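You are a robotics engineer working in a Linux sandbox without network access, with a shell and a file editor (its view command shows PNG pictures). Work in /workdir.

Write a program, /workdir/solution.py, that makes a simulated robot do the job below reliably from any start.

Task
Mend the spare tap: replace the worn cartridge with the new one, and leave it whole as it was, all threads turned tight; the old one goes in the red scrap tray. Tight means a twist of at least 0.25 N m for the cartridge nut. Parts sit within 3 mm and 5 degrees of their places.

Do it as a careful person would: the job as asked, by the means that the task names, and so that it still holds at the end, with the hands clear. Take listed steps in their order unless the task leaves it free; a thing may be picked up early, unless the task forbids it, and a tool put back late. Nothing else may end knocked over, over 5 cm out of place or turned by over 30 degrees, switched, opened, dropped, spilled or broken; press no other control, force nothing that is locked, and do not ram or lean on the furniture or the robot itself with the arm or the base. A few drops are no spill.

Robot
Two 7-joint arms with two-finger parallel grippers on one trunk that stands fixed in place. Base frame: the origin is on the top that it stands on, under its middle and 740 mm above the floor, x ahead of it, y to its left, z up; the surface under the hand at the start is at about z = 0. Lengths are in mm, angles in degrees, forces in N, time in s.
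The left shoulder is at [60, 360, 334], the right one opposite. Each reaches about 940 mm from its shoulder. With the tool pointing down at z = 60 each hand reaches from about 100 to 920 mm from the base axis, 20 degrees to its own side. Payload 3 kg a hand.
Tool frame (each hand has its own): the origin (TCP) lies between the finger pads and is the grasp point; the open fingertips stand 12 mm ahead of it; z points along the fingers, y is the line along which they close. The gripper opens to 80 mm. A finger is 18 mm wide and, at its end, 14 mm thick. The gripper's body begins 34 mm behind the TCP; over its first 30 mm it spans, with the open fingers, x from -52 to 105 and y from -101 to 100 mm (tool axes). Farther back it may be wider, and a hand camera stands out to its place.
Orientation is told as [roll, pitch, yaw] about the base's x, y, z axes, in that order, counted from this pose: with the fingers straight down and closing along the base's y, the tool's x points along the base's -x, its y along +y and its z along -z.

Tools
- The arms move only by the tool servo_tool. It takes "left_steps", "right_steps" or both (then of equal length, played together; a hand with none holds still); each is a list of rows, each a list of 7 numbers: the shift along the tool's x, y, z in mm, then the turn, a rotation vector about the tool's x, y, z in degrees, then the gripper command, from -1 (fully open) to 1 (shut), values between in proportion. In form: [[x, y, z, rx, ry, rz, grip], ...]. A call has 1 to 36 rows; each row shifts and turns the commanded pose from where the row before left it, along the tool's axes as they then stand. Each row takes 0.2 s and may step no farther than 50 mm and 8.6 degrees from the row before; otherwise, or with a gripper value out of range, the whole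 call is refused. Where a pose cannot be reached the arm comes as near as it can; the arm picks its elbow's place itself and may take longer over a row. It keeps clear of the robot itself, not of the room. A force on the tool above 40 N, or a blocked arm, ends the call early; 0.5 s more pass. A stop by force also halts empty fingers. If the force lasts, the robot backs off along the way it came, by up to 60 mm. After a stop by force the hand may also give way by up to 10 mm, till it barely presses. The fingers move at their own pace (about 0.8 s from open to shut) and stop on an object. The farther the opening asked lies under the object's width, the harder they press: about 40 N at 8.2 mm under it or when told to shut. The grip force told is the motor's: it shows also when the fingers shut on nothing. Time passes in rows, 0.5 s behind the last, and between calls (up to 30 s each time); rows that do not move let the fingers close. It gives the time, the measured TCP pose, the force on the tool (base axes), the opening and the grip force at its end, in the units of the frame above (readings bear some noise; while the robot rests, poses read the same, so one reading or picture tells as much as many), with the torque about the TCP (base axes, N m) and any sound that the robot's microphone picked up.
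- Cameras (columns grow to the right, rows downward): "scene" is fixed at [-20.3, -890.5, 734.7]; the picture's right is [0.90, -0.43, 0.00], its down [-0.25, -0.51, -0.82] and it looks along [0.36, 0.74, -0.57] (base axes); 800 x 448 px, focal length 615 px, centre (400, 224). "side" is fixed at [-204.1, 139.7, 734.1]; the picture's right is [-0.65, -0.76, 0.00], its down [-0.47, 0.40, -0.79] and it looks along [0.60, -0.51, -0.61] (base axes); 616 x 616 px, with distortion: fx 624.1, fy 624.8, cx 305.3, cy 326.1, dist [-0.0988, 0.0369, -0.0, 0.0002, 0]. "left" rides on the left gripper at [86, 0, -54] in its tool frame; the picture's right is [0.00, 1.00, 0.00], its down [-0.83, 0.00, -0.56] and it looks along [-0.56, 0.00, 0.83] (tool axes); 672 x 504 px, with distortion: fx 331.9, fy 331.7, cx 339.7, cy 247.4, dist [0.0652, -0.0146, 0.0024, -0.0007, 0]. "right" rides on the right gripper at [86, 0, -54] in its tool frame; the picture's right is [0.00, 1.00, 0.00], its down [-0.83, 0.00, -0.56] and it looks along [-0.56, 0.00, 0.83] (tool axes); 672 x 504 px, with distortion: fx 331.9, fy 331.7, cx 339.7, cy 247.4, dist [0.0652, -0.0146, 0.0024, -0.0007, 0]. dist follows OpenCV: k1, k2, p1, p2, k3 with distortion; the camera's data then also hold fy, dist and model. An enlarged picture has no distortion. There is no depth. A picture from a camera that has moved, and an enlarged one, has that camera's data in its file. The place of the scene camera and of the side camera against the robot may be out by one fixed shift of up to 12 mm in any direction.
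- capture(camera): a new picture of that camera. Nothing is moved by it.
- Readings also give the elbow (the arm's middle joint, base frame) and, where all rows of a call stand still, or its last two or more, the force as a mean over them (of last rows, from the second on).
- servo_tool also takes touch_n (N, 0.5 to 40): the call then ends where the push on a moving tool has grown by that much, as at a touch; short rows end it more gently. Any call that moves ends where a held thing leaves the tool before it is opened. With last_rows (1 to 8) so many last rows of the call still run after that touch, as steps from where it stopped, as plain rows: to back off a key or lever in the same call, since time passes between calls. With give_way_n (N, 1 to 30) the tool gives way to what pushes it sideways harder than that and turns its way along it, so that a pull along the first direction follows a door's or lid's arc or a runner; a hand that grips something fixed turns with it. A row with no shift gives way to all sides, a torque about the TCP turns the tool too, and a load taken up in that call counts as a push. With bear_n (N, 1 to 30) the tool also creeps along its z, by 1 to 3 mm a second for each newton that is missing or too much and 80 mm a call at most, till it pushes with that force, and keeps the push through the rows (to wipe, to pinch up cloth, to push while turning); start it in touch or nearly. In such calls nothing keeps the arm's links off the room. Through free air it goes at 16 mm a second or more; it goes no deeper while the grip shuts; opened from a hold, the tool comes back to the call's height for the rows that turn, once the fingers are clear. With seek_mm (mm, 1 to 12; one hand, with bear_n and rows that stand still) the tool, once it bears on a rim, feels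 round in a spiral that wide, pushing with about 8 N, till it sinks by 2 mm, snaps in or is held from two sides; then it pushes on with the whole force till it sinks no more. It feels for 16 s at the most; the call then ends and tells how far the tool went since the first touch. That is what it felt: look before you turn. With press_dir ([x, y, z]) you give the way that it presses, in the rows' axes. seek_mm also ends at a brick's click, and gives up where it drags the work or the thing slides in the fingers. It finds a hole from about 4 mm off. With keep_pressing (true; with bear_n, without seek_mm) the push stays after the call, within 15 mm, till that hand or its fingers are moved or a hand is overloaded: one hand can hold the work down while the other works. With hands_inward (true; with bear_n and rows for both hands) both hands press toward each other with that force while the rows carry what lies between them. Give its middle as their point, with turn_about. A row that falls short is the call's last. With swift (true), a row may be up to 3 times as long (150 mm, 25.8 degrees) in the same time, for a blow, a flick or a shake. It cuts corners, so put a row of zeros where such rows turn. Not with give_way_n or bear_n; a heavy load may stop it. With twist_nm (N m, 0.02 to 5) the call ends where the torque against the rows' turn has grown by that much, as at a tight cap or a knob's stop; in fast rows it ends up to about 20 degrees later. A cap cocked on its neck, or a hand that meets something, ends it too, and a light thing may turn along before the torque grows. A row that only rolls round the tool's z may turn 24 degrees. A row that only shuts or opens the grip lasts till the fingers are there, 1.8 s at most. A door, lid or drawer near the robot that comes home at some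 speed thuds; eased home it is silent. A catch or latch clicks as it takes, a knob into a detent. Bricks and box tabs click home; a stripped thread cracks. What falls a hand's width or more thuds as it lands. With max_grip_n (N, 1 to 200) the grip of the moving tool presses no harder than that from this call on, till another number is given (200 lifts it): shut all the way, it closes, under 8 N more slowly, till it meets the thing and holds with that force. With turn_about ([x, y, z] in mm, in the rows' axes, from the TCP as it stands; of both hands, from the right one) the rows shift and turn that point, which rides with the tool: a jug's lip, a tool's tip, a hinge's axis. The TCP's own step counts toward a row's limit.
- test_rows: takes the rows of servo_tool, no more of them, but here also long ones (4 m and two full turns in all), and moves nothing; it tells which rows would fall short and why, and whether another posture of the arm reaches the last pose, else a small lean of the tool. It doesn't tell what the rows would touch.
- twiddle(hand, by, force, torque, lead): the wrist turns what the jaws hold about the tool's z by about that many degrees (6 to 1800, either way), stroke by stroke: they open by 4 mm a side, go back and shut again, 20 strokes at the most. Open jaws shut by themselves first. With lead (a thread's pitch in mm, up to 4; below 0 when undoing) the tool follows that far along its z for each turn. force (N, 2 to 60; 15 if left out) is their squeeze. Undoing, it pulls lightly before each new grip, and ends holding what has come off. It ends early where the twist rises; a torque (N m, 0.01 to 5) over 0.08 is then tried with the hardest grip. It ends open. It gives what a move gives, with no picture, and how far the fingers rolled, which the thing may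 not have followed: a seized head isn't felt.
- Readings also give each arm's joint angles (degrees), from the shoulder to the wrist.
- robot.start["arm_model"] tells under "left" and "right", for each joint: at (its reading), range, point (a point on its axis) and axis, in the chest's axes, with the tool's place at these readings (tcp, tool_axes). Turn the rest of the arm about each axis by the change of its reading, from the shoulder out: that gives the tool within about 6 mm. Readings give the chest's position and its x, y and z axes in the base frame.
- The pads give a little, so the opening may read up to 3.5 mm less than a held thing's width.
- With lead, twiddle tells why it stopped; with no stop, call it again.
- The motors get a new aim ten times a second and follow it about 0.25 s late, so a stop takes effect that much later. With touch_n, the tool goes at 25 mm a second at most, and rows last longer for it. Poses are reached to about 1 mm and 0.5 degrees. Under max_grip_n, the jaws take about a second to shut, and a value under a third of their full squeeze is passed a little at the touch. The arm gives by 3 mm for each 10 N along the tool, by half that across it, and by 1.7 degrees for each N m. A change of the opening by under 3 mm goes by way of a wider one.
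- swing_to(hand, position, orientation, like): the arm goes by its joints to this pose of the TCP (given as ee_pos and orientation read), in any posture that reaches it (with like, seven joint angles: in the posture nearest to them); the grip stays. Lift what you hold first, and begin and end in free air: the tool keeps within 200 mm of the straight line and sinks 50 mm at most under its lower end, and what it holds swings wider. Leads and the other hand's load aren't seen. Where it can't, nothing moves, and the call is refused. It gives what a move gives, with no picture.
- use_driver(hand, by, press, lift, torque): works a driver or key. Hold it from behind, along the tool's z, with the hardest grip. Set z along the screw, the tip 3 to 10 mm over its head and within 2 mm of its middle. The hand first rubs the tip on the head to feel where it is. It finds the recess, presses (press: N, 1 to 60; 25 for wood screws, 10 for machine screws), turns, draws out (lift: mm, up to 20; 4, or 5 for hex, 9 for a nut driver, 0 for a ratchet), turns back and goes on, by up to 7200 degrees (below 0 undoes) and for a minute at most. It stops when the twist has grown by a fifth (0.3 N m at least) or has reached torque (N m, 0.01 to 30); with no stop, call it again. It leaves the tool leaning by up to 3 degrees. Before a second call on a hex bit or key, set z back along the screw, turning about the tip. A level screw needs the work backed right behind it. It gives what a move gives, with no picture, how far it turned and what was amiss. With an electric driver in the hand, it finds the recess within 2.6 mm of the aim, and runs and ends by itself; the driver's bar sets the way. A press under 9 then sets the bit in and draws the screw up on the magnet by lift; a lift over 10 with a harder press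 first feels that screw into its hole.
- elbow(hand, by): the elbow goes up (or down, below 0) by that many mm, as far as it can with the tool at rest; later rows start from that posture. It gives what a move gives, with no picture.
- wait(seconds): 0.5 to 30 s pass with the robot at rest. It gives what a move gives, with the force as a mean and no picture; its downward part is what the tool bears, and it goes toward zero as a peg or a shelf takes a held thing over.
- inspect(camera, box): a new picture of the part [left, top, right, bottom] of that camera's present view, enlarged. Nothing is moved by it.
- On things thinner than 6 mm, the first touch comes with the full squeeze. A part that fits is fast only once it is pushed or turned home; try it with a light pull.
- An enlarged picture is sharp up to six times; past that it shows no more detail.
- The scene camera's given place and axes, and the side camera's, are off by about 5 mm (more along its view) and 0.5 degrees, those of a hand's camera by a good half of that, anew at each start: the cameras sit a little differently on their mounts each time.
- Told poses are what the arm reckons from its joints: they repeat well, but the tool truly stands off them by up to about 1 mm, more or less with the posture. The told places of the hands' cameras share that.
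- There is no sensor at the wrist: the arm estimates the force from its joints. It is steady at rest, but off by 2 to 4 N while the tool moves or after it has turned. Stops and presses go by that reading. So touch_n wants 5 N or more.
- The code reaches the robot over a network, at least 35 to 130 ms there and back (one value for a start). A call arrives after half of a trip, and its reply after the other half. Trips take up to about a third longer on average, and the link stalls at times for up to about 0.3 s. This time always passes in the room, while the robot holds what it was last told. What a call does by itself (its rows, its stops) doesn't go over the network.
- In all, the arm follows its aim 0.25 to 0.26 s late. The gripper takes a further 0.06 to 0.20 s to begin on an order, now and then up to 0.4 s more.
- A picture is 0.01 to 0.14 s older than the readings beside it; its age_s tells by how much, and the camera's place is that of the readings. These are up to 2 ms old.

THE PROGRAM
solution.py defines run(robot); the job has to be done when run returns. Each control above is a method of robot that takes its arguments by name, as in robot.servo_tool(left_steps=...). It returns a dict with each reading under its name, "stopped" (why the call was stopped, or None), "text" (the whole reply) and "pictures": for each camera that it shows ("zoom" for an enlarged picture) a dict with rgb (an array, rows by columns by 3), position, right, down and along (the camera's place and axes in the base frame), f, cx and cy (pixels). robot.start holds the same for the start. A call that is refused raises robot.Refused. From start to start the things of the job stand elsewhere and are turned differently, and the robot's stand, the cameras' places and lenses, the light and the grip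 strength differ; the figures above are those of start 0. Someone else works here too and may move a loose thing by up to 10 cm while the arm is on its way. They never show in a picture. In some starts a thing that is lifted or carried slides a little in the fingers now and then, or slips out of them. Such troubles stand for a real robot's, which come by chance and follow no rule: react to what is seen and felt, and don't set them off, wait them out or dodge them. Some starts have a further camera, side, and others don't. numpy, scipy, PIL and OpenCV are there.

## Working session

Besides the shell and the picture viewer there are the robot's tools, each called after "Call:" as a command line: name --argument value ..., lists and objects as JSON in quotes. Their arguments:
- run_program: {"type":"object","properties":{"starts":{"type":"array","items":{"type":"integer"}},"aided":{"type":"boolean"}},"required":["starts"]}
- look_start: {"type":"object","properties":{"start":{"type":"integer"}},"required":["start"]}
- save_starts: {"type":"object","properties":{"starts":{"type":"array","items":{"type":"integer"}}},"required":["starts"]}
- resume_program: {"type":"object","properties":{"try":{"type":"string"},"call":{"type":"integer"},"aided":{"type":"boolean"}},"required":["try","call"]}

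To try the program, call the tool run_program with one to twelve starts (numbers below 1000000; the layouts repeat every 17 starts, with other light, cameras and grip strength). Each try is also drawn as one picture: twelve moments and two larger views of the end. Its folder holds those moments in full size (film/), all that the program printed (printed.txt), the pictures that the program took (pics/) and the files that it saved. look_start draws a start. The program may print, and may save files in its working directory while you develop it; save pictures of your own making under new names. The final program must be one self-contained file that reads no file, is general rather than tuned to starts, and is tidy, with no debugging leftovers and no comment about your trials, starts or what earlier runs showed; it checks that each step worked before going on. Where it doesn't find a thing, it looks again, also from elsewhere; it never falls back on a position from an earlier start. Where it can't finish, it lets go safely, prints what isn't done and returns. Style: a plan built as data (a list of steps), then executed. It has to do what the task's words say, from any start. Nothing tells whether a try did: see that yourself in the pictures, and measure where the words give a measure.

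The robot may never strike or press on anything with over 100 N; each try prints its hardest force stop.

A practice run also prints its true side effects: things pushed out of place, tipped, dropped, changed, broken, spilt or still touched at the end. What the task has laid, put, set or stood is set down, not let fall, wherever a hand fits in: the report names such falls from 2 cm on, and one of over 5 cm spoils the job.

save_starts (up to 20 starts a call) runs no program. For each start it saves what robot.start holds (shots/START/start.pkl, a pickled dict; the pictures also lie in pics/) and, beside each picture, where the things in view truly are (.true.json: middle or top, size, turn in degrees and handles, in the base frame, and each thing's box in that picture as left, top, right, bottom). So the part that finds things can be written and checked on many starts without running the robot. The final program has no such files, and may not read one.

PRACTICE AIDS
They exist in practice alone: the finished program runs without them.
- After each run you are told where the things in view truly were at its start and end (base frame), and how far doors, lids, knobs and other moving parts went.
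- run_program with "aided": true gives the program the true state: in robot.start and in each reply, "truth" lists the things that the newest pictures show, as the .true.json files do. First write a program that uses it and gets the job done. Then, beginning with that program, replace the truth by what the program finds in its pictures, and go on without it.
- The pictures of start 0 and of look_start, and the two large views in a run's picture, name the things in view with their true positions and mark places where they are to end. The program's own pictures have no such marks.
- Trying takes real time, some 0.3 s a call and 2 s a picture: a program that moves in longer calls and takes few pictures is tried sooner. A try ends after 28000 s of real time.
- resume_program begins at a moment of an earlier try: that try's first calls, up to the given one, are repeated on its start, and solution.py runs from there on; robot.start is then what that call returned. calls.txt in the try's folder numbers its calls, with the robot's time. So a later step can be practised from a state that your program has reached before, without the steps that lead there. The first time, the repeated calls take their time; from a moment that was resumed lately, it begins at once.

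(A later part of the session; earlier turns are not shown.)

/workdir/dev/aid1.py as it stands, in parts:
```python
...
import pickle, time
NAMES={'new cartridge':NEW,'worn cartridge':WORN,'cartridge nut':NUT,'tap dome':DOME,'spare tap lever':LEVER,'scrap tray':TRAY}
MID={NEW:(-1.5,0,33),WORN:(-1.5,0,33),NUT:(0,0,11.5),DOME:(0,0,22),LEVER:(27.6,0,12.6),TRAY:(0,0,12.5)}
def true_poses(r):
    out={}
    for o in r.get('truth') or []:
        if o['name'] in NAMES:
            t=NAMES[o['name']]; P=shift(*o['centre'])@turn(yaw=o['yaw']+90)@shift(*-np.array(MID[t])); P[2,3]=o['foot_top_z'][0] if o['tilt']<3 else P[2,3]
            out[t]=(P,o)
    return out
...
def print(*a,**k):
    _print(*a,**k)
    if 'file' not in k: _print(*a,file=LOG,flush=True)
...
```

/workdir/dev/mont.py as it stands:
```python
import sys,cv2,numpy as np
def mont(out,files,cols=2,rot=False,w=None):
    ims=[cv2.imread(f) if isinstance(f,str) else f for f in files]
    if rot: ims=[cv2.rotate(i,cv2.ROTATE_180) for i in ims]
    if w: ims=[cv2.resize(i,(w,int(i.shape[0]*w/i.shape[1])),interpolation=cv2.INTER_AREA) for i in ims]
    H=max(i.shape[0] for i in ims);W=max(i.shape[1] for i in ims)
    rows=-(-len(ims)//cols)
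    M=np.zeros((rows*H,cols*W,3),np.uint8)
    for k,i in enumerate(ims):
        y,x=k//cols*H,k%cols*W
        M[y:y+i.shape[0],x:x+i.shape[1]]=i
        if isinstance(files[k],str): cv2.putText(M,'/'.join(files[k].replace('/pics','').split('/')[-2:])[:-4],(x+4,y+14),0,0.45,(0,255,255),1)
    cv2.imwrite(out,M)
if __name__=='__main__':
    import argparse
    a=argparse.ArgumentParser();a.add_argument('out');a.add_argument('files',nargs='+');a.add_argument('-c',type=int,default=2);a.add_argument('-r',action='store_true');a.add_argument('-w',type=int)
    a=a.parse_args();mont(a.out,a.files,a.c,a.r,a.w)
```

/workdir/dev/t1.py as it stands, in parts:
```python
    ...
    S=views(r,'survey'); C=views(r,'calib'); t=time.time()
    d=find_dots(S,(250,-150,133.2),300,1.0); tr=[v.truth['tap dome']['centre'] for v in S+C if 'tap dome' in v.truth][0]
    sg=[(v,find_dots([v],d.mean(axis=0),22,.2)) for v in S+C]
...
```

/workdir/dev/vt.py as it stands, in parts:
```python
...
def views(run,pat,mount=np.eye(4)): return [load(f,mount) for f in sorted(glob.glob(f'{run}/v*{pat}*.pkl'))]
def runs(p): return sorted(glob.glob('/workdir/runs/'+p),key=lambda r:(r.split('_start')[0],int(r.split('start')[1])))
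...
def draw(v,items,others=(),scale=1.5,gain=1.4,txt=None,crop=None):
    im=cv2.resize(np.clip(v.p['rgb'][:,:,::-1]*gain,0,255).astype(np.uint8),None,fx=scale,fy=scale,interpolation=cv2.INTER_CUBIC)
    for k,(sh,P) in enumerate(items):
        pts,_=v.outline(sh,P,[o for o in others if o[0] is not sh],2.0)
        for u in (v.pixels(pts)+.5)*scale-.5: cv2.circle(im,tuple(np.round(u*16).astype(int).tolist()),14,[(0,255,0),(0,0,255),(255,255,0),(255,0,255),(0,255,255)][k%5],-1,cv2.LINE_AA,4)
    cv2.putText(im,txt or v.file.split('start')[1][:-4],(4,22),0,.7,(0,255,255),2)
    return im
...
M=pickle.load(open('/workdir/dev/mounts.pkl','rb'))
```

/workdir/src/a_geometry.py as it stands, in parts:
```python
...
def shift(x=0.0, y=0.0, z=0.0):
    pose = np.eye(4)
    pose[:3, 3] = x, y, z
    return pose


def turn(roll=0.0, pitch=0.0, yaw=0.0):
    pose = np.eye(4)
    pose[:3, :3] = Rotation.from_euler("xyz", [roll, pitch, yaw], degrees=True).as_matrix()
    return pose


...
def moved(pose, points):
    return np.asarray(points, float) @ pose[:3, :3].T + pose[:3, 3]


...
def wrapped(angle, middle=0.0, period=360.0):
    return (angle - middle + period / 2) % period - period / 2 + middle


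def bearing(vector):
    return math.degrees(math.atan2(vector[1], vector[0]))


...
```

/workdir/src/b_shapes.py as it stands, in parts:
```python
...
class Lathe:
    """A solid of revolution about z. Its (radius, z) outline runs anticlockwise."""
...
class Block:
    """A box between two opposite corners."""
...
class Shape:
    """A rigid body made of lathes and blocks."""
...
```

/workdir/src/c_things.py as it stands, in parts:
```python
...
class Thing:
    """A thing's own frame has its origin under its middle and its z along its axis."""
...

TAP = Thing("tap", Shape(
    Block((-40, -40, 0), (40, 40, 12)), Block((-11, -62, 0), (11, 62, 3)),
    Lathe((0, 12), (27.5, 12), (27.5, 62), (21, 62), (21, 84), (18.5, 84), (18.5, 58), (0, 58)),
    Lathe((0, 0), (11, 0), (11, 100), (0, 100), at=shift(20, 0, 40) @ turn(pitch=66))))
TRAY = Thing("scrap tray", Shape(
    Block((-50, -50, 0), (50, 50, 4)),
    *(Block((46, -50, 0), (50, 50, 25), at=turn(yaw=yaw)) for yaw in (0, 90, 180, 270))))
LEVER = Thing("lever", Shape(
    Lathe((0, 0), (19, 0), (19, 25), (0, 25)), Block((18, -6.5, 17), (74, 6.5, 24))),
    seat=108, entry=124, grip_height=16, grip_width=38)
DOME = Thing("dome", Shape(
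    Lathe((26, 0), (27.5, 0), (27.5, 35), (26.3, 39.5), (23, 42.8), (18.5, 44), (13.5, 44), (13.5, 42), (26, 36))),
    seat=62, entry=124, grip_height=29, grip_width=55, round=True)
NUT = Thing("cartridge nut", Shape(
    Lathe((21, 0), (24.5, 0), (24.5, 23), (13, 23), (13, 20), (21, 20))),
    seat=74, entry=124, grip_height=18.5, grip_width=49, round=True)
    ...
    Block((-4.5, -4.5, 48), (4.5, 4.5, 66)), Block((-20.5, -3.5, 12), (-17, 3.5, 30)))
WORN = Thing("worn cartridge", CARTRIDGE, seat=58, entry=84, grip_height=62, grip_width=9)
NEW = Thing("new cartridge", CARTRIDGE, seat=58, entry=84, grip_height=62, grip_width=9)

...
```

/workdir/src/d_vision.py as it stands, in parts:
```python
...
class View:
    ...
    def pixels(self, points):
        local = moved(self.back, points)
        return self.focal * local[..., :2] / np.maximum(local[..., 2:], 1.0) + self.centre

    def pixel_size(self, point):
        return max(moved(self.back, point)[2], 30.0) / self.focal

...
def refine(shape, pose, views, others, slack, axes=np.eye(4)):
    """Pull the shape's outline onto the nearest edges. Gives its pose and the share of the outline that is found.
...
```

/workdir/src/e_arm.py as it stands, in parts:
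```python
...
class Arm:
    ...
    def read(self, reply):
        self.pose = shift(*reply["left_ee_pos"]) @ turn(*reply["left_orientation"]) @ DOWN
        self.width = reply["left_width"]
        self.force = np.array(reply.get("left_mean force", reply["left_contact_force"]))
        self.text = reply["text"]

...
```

View /workdir/my/o1.png

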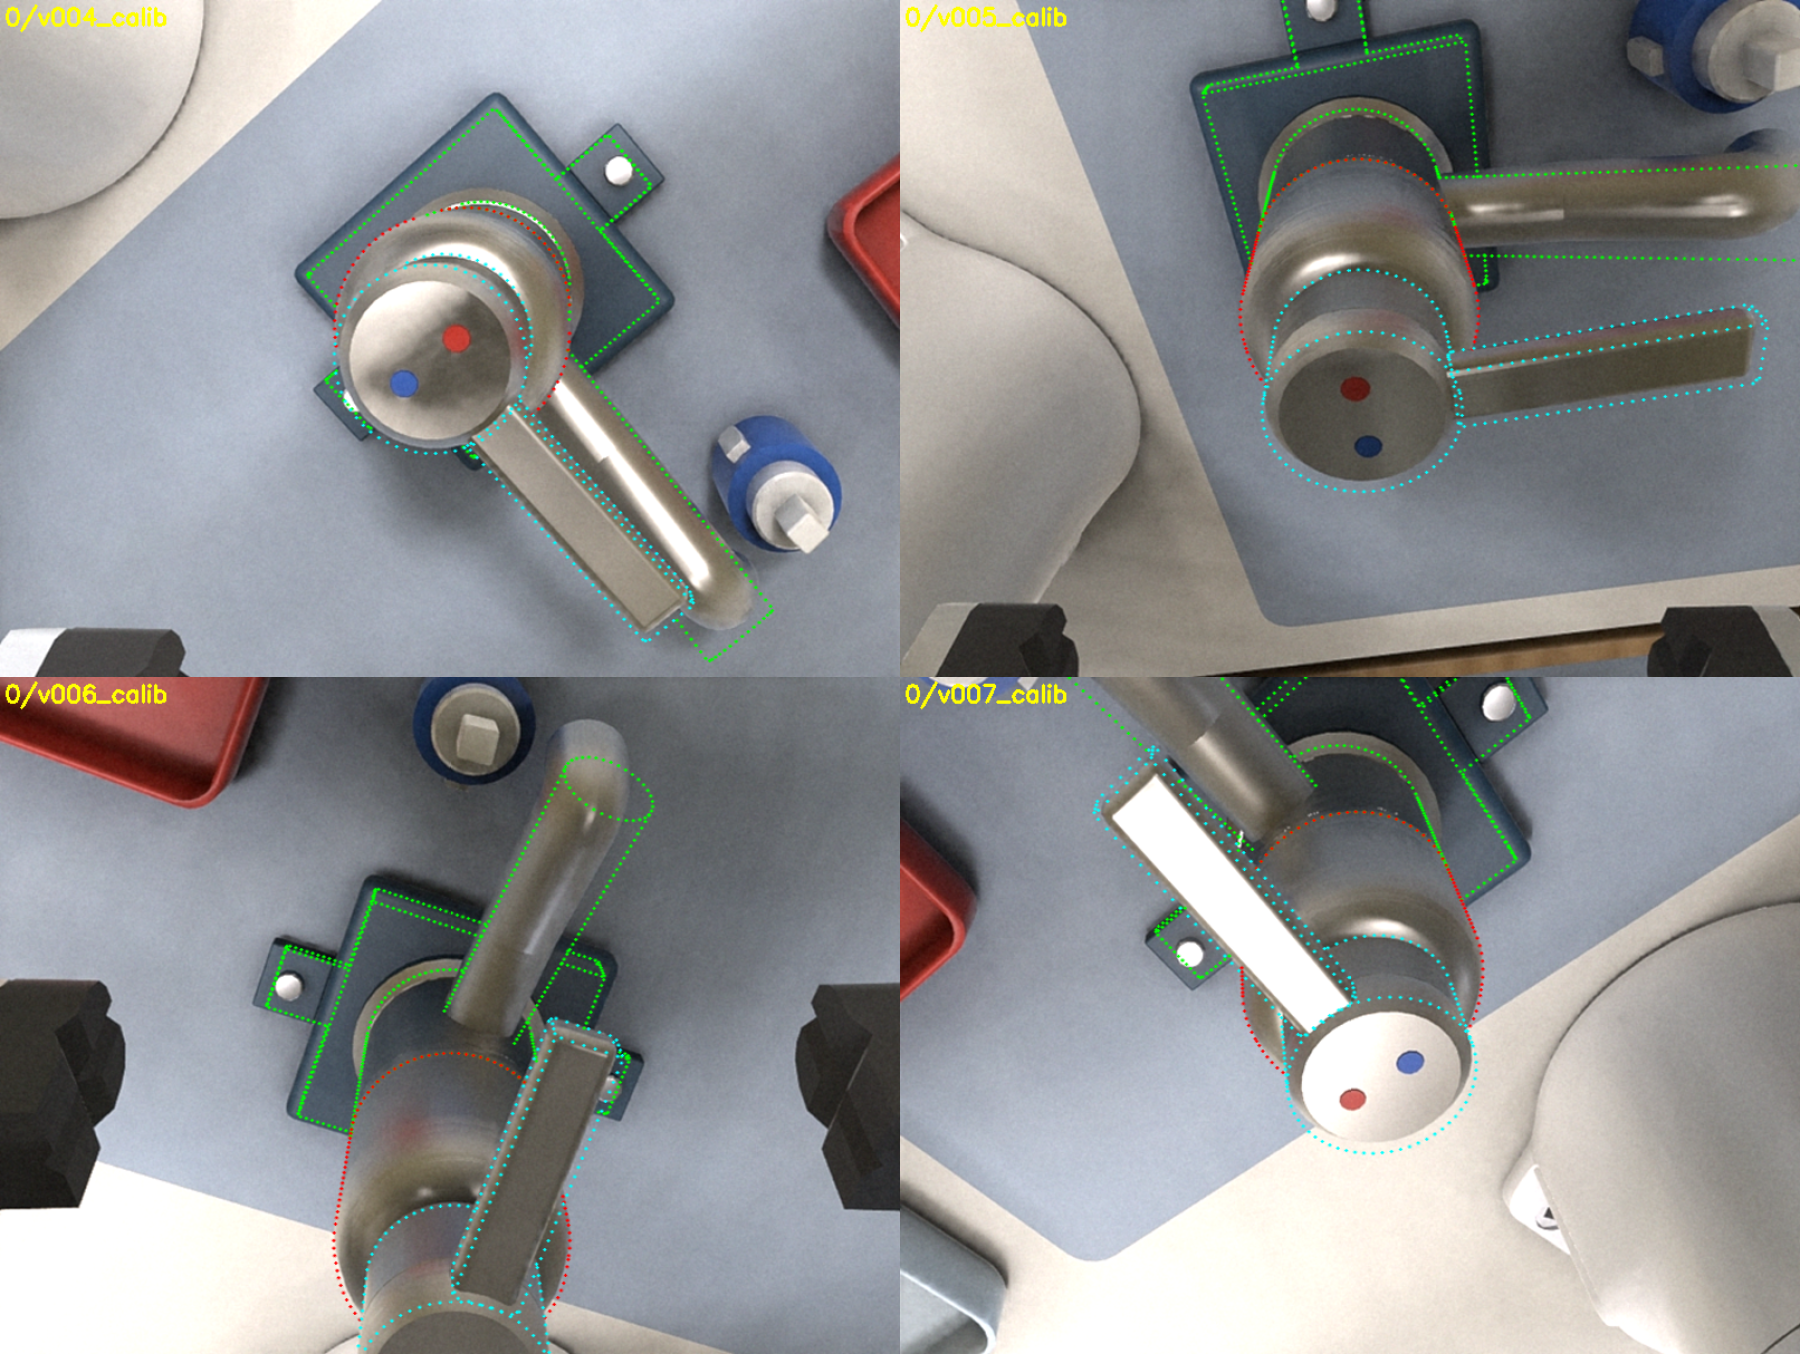

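```bash
cd /workdir && python3 - <<'E'
import re
s=open('src/c_things.py').read()
a=s.index('TAP = Thing'); b=s.index('TRAY = Thing')
s=s[:a]+'''TAP = Thing("tap", Shape(
    Block((-44, -44, 0), (44, 44, 11)), Block((-12, -68, 0), (12, 68, 3)),
    Lathe((0, 11), (31, 11), (31, 14), (27.5, 15), (27.5, 62), (21, 62), (21, 84), (18.5, 84), (18.5, 58), (0, 58)),
    Lathe((0, 0), (10, 0), (10, 88), (0, 88), at=shift(20, 0, 37) @ turn(pitch=75))))
'''+s[b:]
s=s.replace('Lathe((0, 0), (19, 0), (19, 25), (0, 25)), Block((18, -6.5, 17), (74, 6.5, 24))','Lathe((0, 0), (19, 0), (19, 21), (16, 25), (0, 25)), Block((17, -6.5, 17), (74, 6.5, 22.5))')
open('src/c_things.py','w').write(s)
E
cat > dev/t3.py <<'E'
exec(open('/workdir/dev/vt.py').read())
ims=[]
for rn,ks in (('018*start2',(1,4)),('018*start10',(1,3))):
    r=runs(rn)[0]; m,l=M[r]; tap=shift(z=-108)@l
    V=views(r,'calib',m)
    items=[(TAP.shape,tap),(DOME.shape,shift(z=62)@tap),(LEVER.shape,l)]
    ims+=[draw(V[k],items,items,scale=1.2) for k in ks]
mont('my/o1.png',ims,2,w=900)
E
python3 dev/t3.py
```

```text
Traceback (most recent call last):
  File "/workdir/dev/t3.py", line 7, in <module>
    ims+=[draw(V[k],items,items,scale=1.2) for k in ks]
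               ~^^^
IndexError: list index out of range
```

View /workdir/my/o1.png

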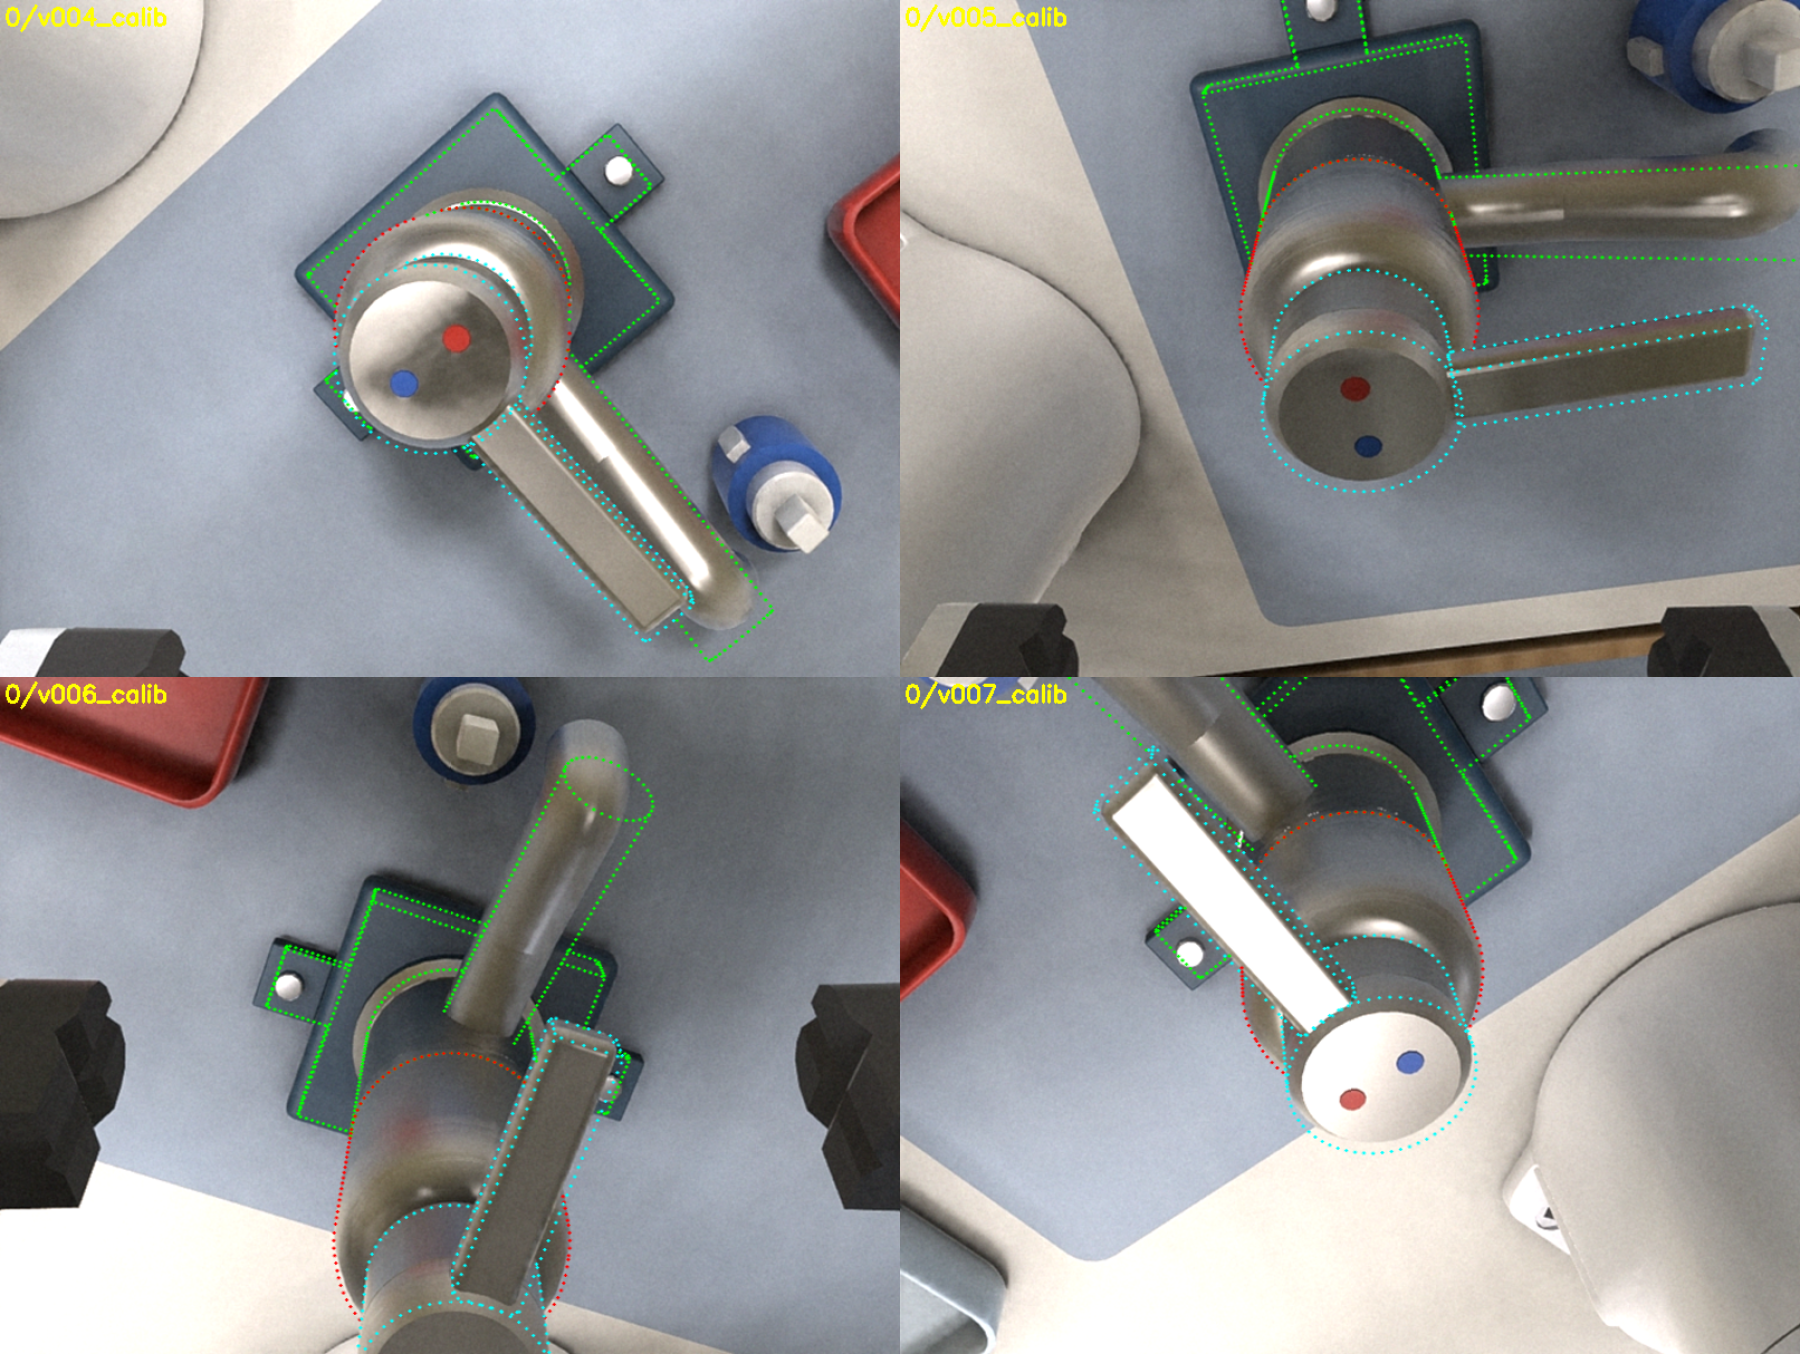

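```bash
cd /workdir && cat >> dev/vt.py <<'E'
NAMES={'new cartridge':NEW,'worn cartridge':WORN,'cartridge nut':NUT,'tap dome':DOME,'spare tap lever':LEVER,'scrap tray':TRAY}
BY={t.name.replace(' ','_'):t for t in NAMES.values()}
MID={NEW:(-1.5,0,33),WORN:(-1.5,0,33),NUT:(0,0,11.5),DOME:(0,0,22),LEVER:(27.6,0,12.6),TRAY:(0,0,12.5)}
def true_poses(v):
    out={}
    for o in v.p['truth'] or []:
        if o['name'] in NAMES:
            t=NAMES[o['name']]; P=shift(*o['centre'])@turn(yaw=o['yaw']+90)@shift(*-np.array(MID[t])); P[2,3]=o['foot_top_z'][0] if o['tilt']<3 else P[2,3]
            out[t]=P
    return out
def thing_of(v): return BY[v.file.split('/')[-1][:-4].split('_',2)[2]]
def scene(v,r,t): return [(TAP.shape,shift(z=-108)@M[r][1])]+[(k.shape,P) for k,P in true_poses(v).items() if k is not t]
def crop(im,v,P,sh,half,scale):
    c=(v.pixels(moved(P,sh.middle))*scale).astype(int); h=int(half/v.pixel_size(P[:3,3])*scale)
    big=cv2.copyMakeBorder(im,3*h,3*h,3*h,3*h,0); o=big[c[1]+2*h:c[1]+4*h,c[0]+2*h:c[0]+4*h]
    return cv2.resize(o,(600,600),interpolation=cv2.INTER_AREA) if o.size else np.zeros((600,600,3),np.uint8)
def tile(v,sh,Ps,others=(),half=45,txt=''):
    sc=300/(half/v.pixel_size(Ps[0][:3,3]))
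    im=crop(draw(v,[(sh,P) for P in Ps],others,scale=sc,gain=1.25,txt=' '),v,Ps[0],sh,half,sc)
    cv2.putText(im,v.file.split('start')[1][:-4]+' '+txt,(4,22),0,.7,(0,255,255),2); return im
E
cat > dev/t4.py <<'E'
exec(open('/workdir/dev/vt.py').read())
ims=[]
r=runs('018*start2')[0]; m,l=M[r]
for v in views(r,'confirm',m)+views(r,'hold',m):
    t=thing_of(v); T=true_poses(v)
    if t not in T: continue
    oth=scene(v,r,t); t0=time.time()
    P,s=refine(t.shape,T[t],[v],oth,(3,3,.3,.3,.3,5))
    print(v.file[-32:],(P-T[t])[:3,3],'%.1f'%wrapped(bearing(P[:3,0])-bearing(T[t][:3,0])),'score %.2f'%s,'%.2fs'%(time.time()-t0))
    ims.append(tile(v,t.shape,[P],oth,52 if t is LEVER else 40,'%.2f'%s))
mont('my/o1.png',ims[:9],3,w=600); mont('my/o2.png',ims[-9:],3,w=600)
E
python3 dev/t4.py
```

```text
18_start2/v009_confirm_lever.pkl [-0.02  1.18 -0.57] -0.5 score 0.72 0.04s
18_start2/v011_confirm_lever.pkl [ 0.64  1.   -0.53] -0.5 score 0.76 0.04s
018_start2/v012_confirm_dome.pkl [ 1.01  0.71 -0.08] 0.0 score 0.90 0.04s
018_start2/v014_confirm_dome.pkl [ 0.17  0.   -0.53] -0.0 score 0.93 0.03s
2/v015_confirm_cartridge_nut.pkl [ 0.65  0.69 -0.92] -0.0 score 0.75 0.04s
2/v017_confirm_cartridge_nut.pkl [ 0.75  1.35 -1.01] 0.1 score 0.78 0.03s
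/v018_confirm_worn_cartridge.pkl [ 0.52  0.7  -0.11] 0.3 score 0.85 0.04s
/v020_confirm_worn_cartridge.pkl [ 0.46  0.43 -0.28] -0.6 score 0.86 0.04s
2/v021_confirm_new_cartridge.pkl [ 0.1   1.12 -0.3 ] -0.2 score 0.87 0.04s
2/v023_confirm_new_cartridge.pkl [1.2  1.42 0.01] -0.3 score 0.87 0.05s
2/v024_confirm_cartridge_nut.pkl [ 0.6   1.25 -1.02] -0.1 score 0.78 0.03s
2/v026_confirm_cartridge_nut.pkl [ 0.57  0.88 -0.52] -0.1 score 0.88 0.04s
018_start2/v027_confirm_dome.pkl [0.55 1.1  0.03] 0.0 score 0.17 0.03s
018_start2/v032_confirm_dome.pkl [0.49 1.17 0.19] -0.1 score 0.80 0.04s
018_start2/v034_confirm_dome.pkl [1.08 1.08 0.  ] 0.2 score 0.91 0.04s
18_start2/v035_confirm_lever.pkl [ 0.36  0.88 -0.77] -0.1 score 0.79 0.03s
18_start2/v037_confirm_lever.pkl [-0.16  1.07 -0.5 ] -0.7 score 0.69 0.03s
s/018_start2/v010_hold_lever.pkl [-0.72  0.7  -0.36] 0.8 score 0.86 0.03s
ns/018_start2/v013_hold_dome.pkl [-0.14  0.1   0.49] -0.0 score 0.86 0.03s
art2/v016_hold_cartridge_nut.pkl [-0.32  1.83 -0.27] 0.0 score 0.87 0.03s
rt2/v019_hold_worn_cartridge.pkl [-0.67  0.45  0.03] -0.3 score 0.89 0.03s
art2/v022_hold_new_cartridge.pkl [ 0.4   0.05 -0.17] -0.9 score 0.91 0.03s
art2/v025_hold_cartridge_nut.pkl [1.34 0.76 0.26] -0.1 score 0.84 0.03s
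ns/018_start2/v033_hold_dome.pkl [ 0.77  1.15 -0.05] -0.0 score 0.86 0.03s
s/018_start2/v036_hold_lever.pkl [ 0.31  0.55 -0.83] 0.0 score 0.75 0.03s
```

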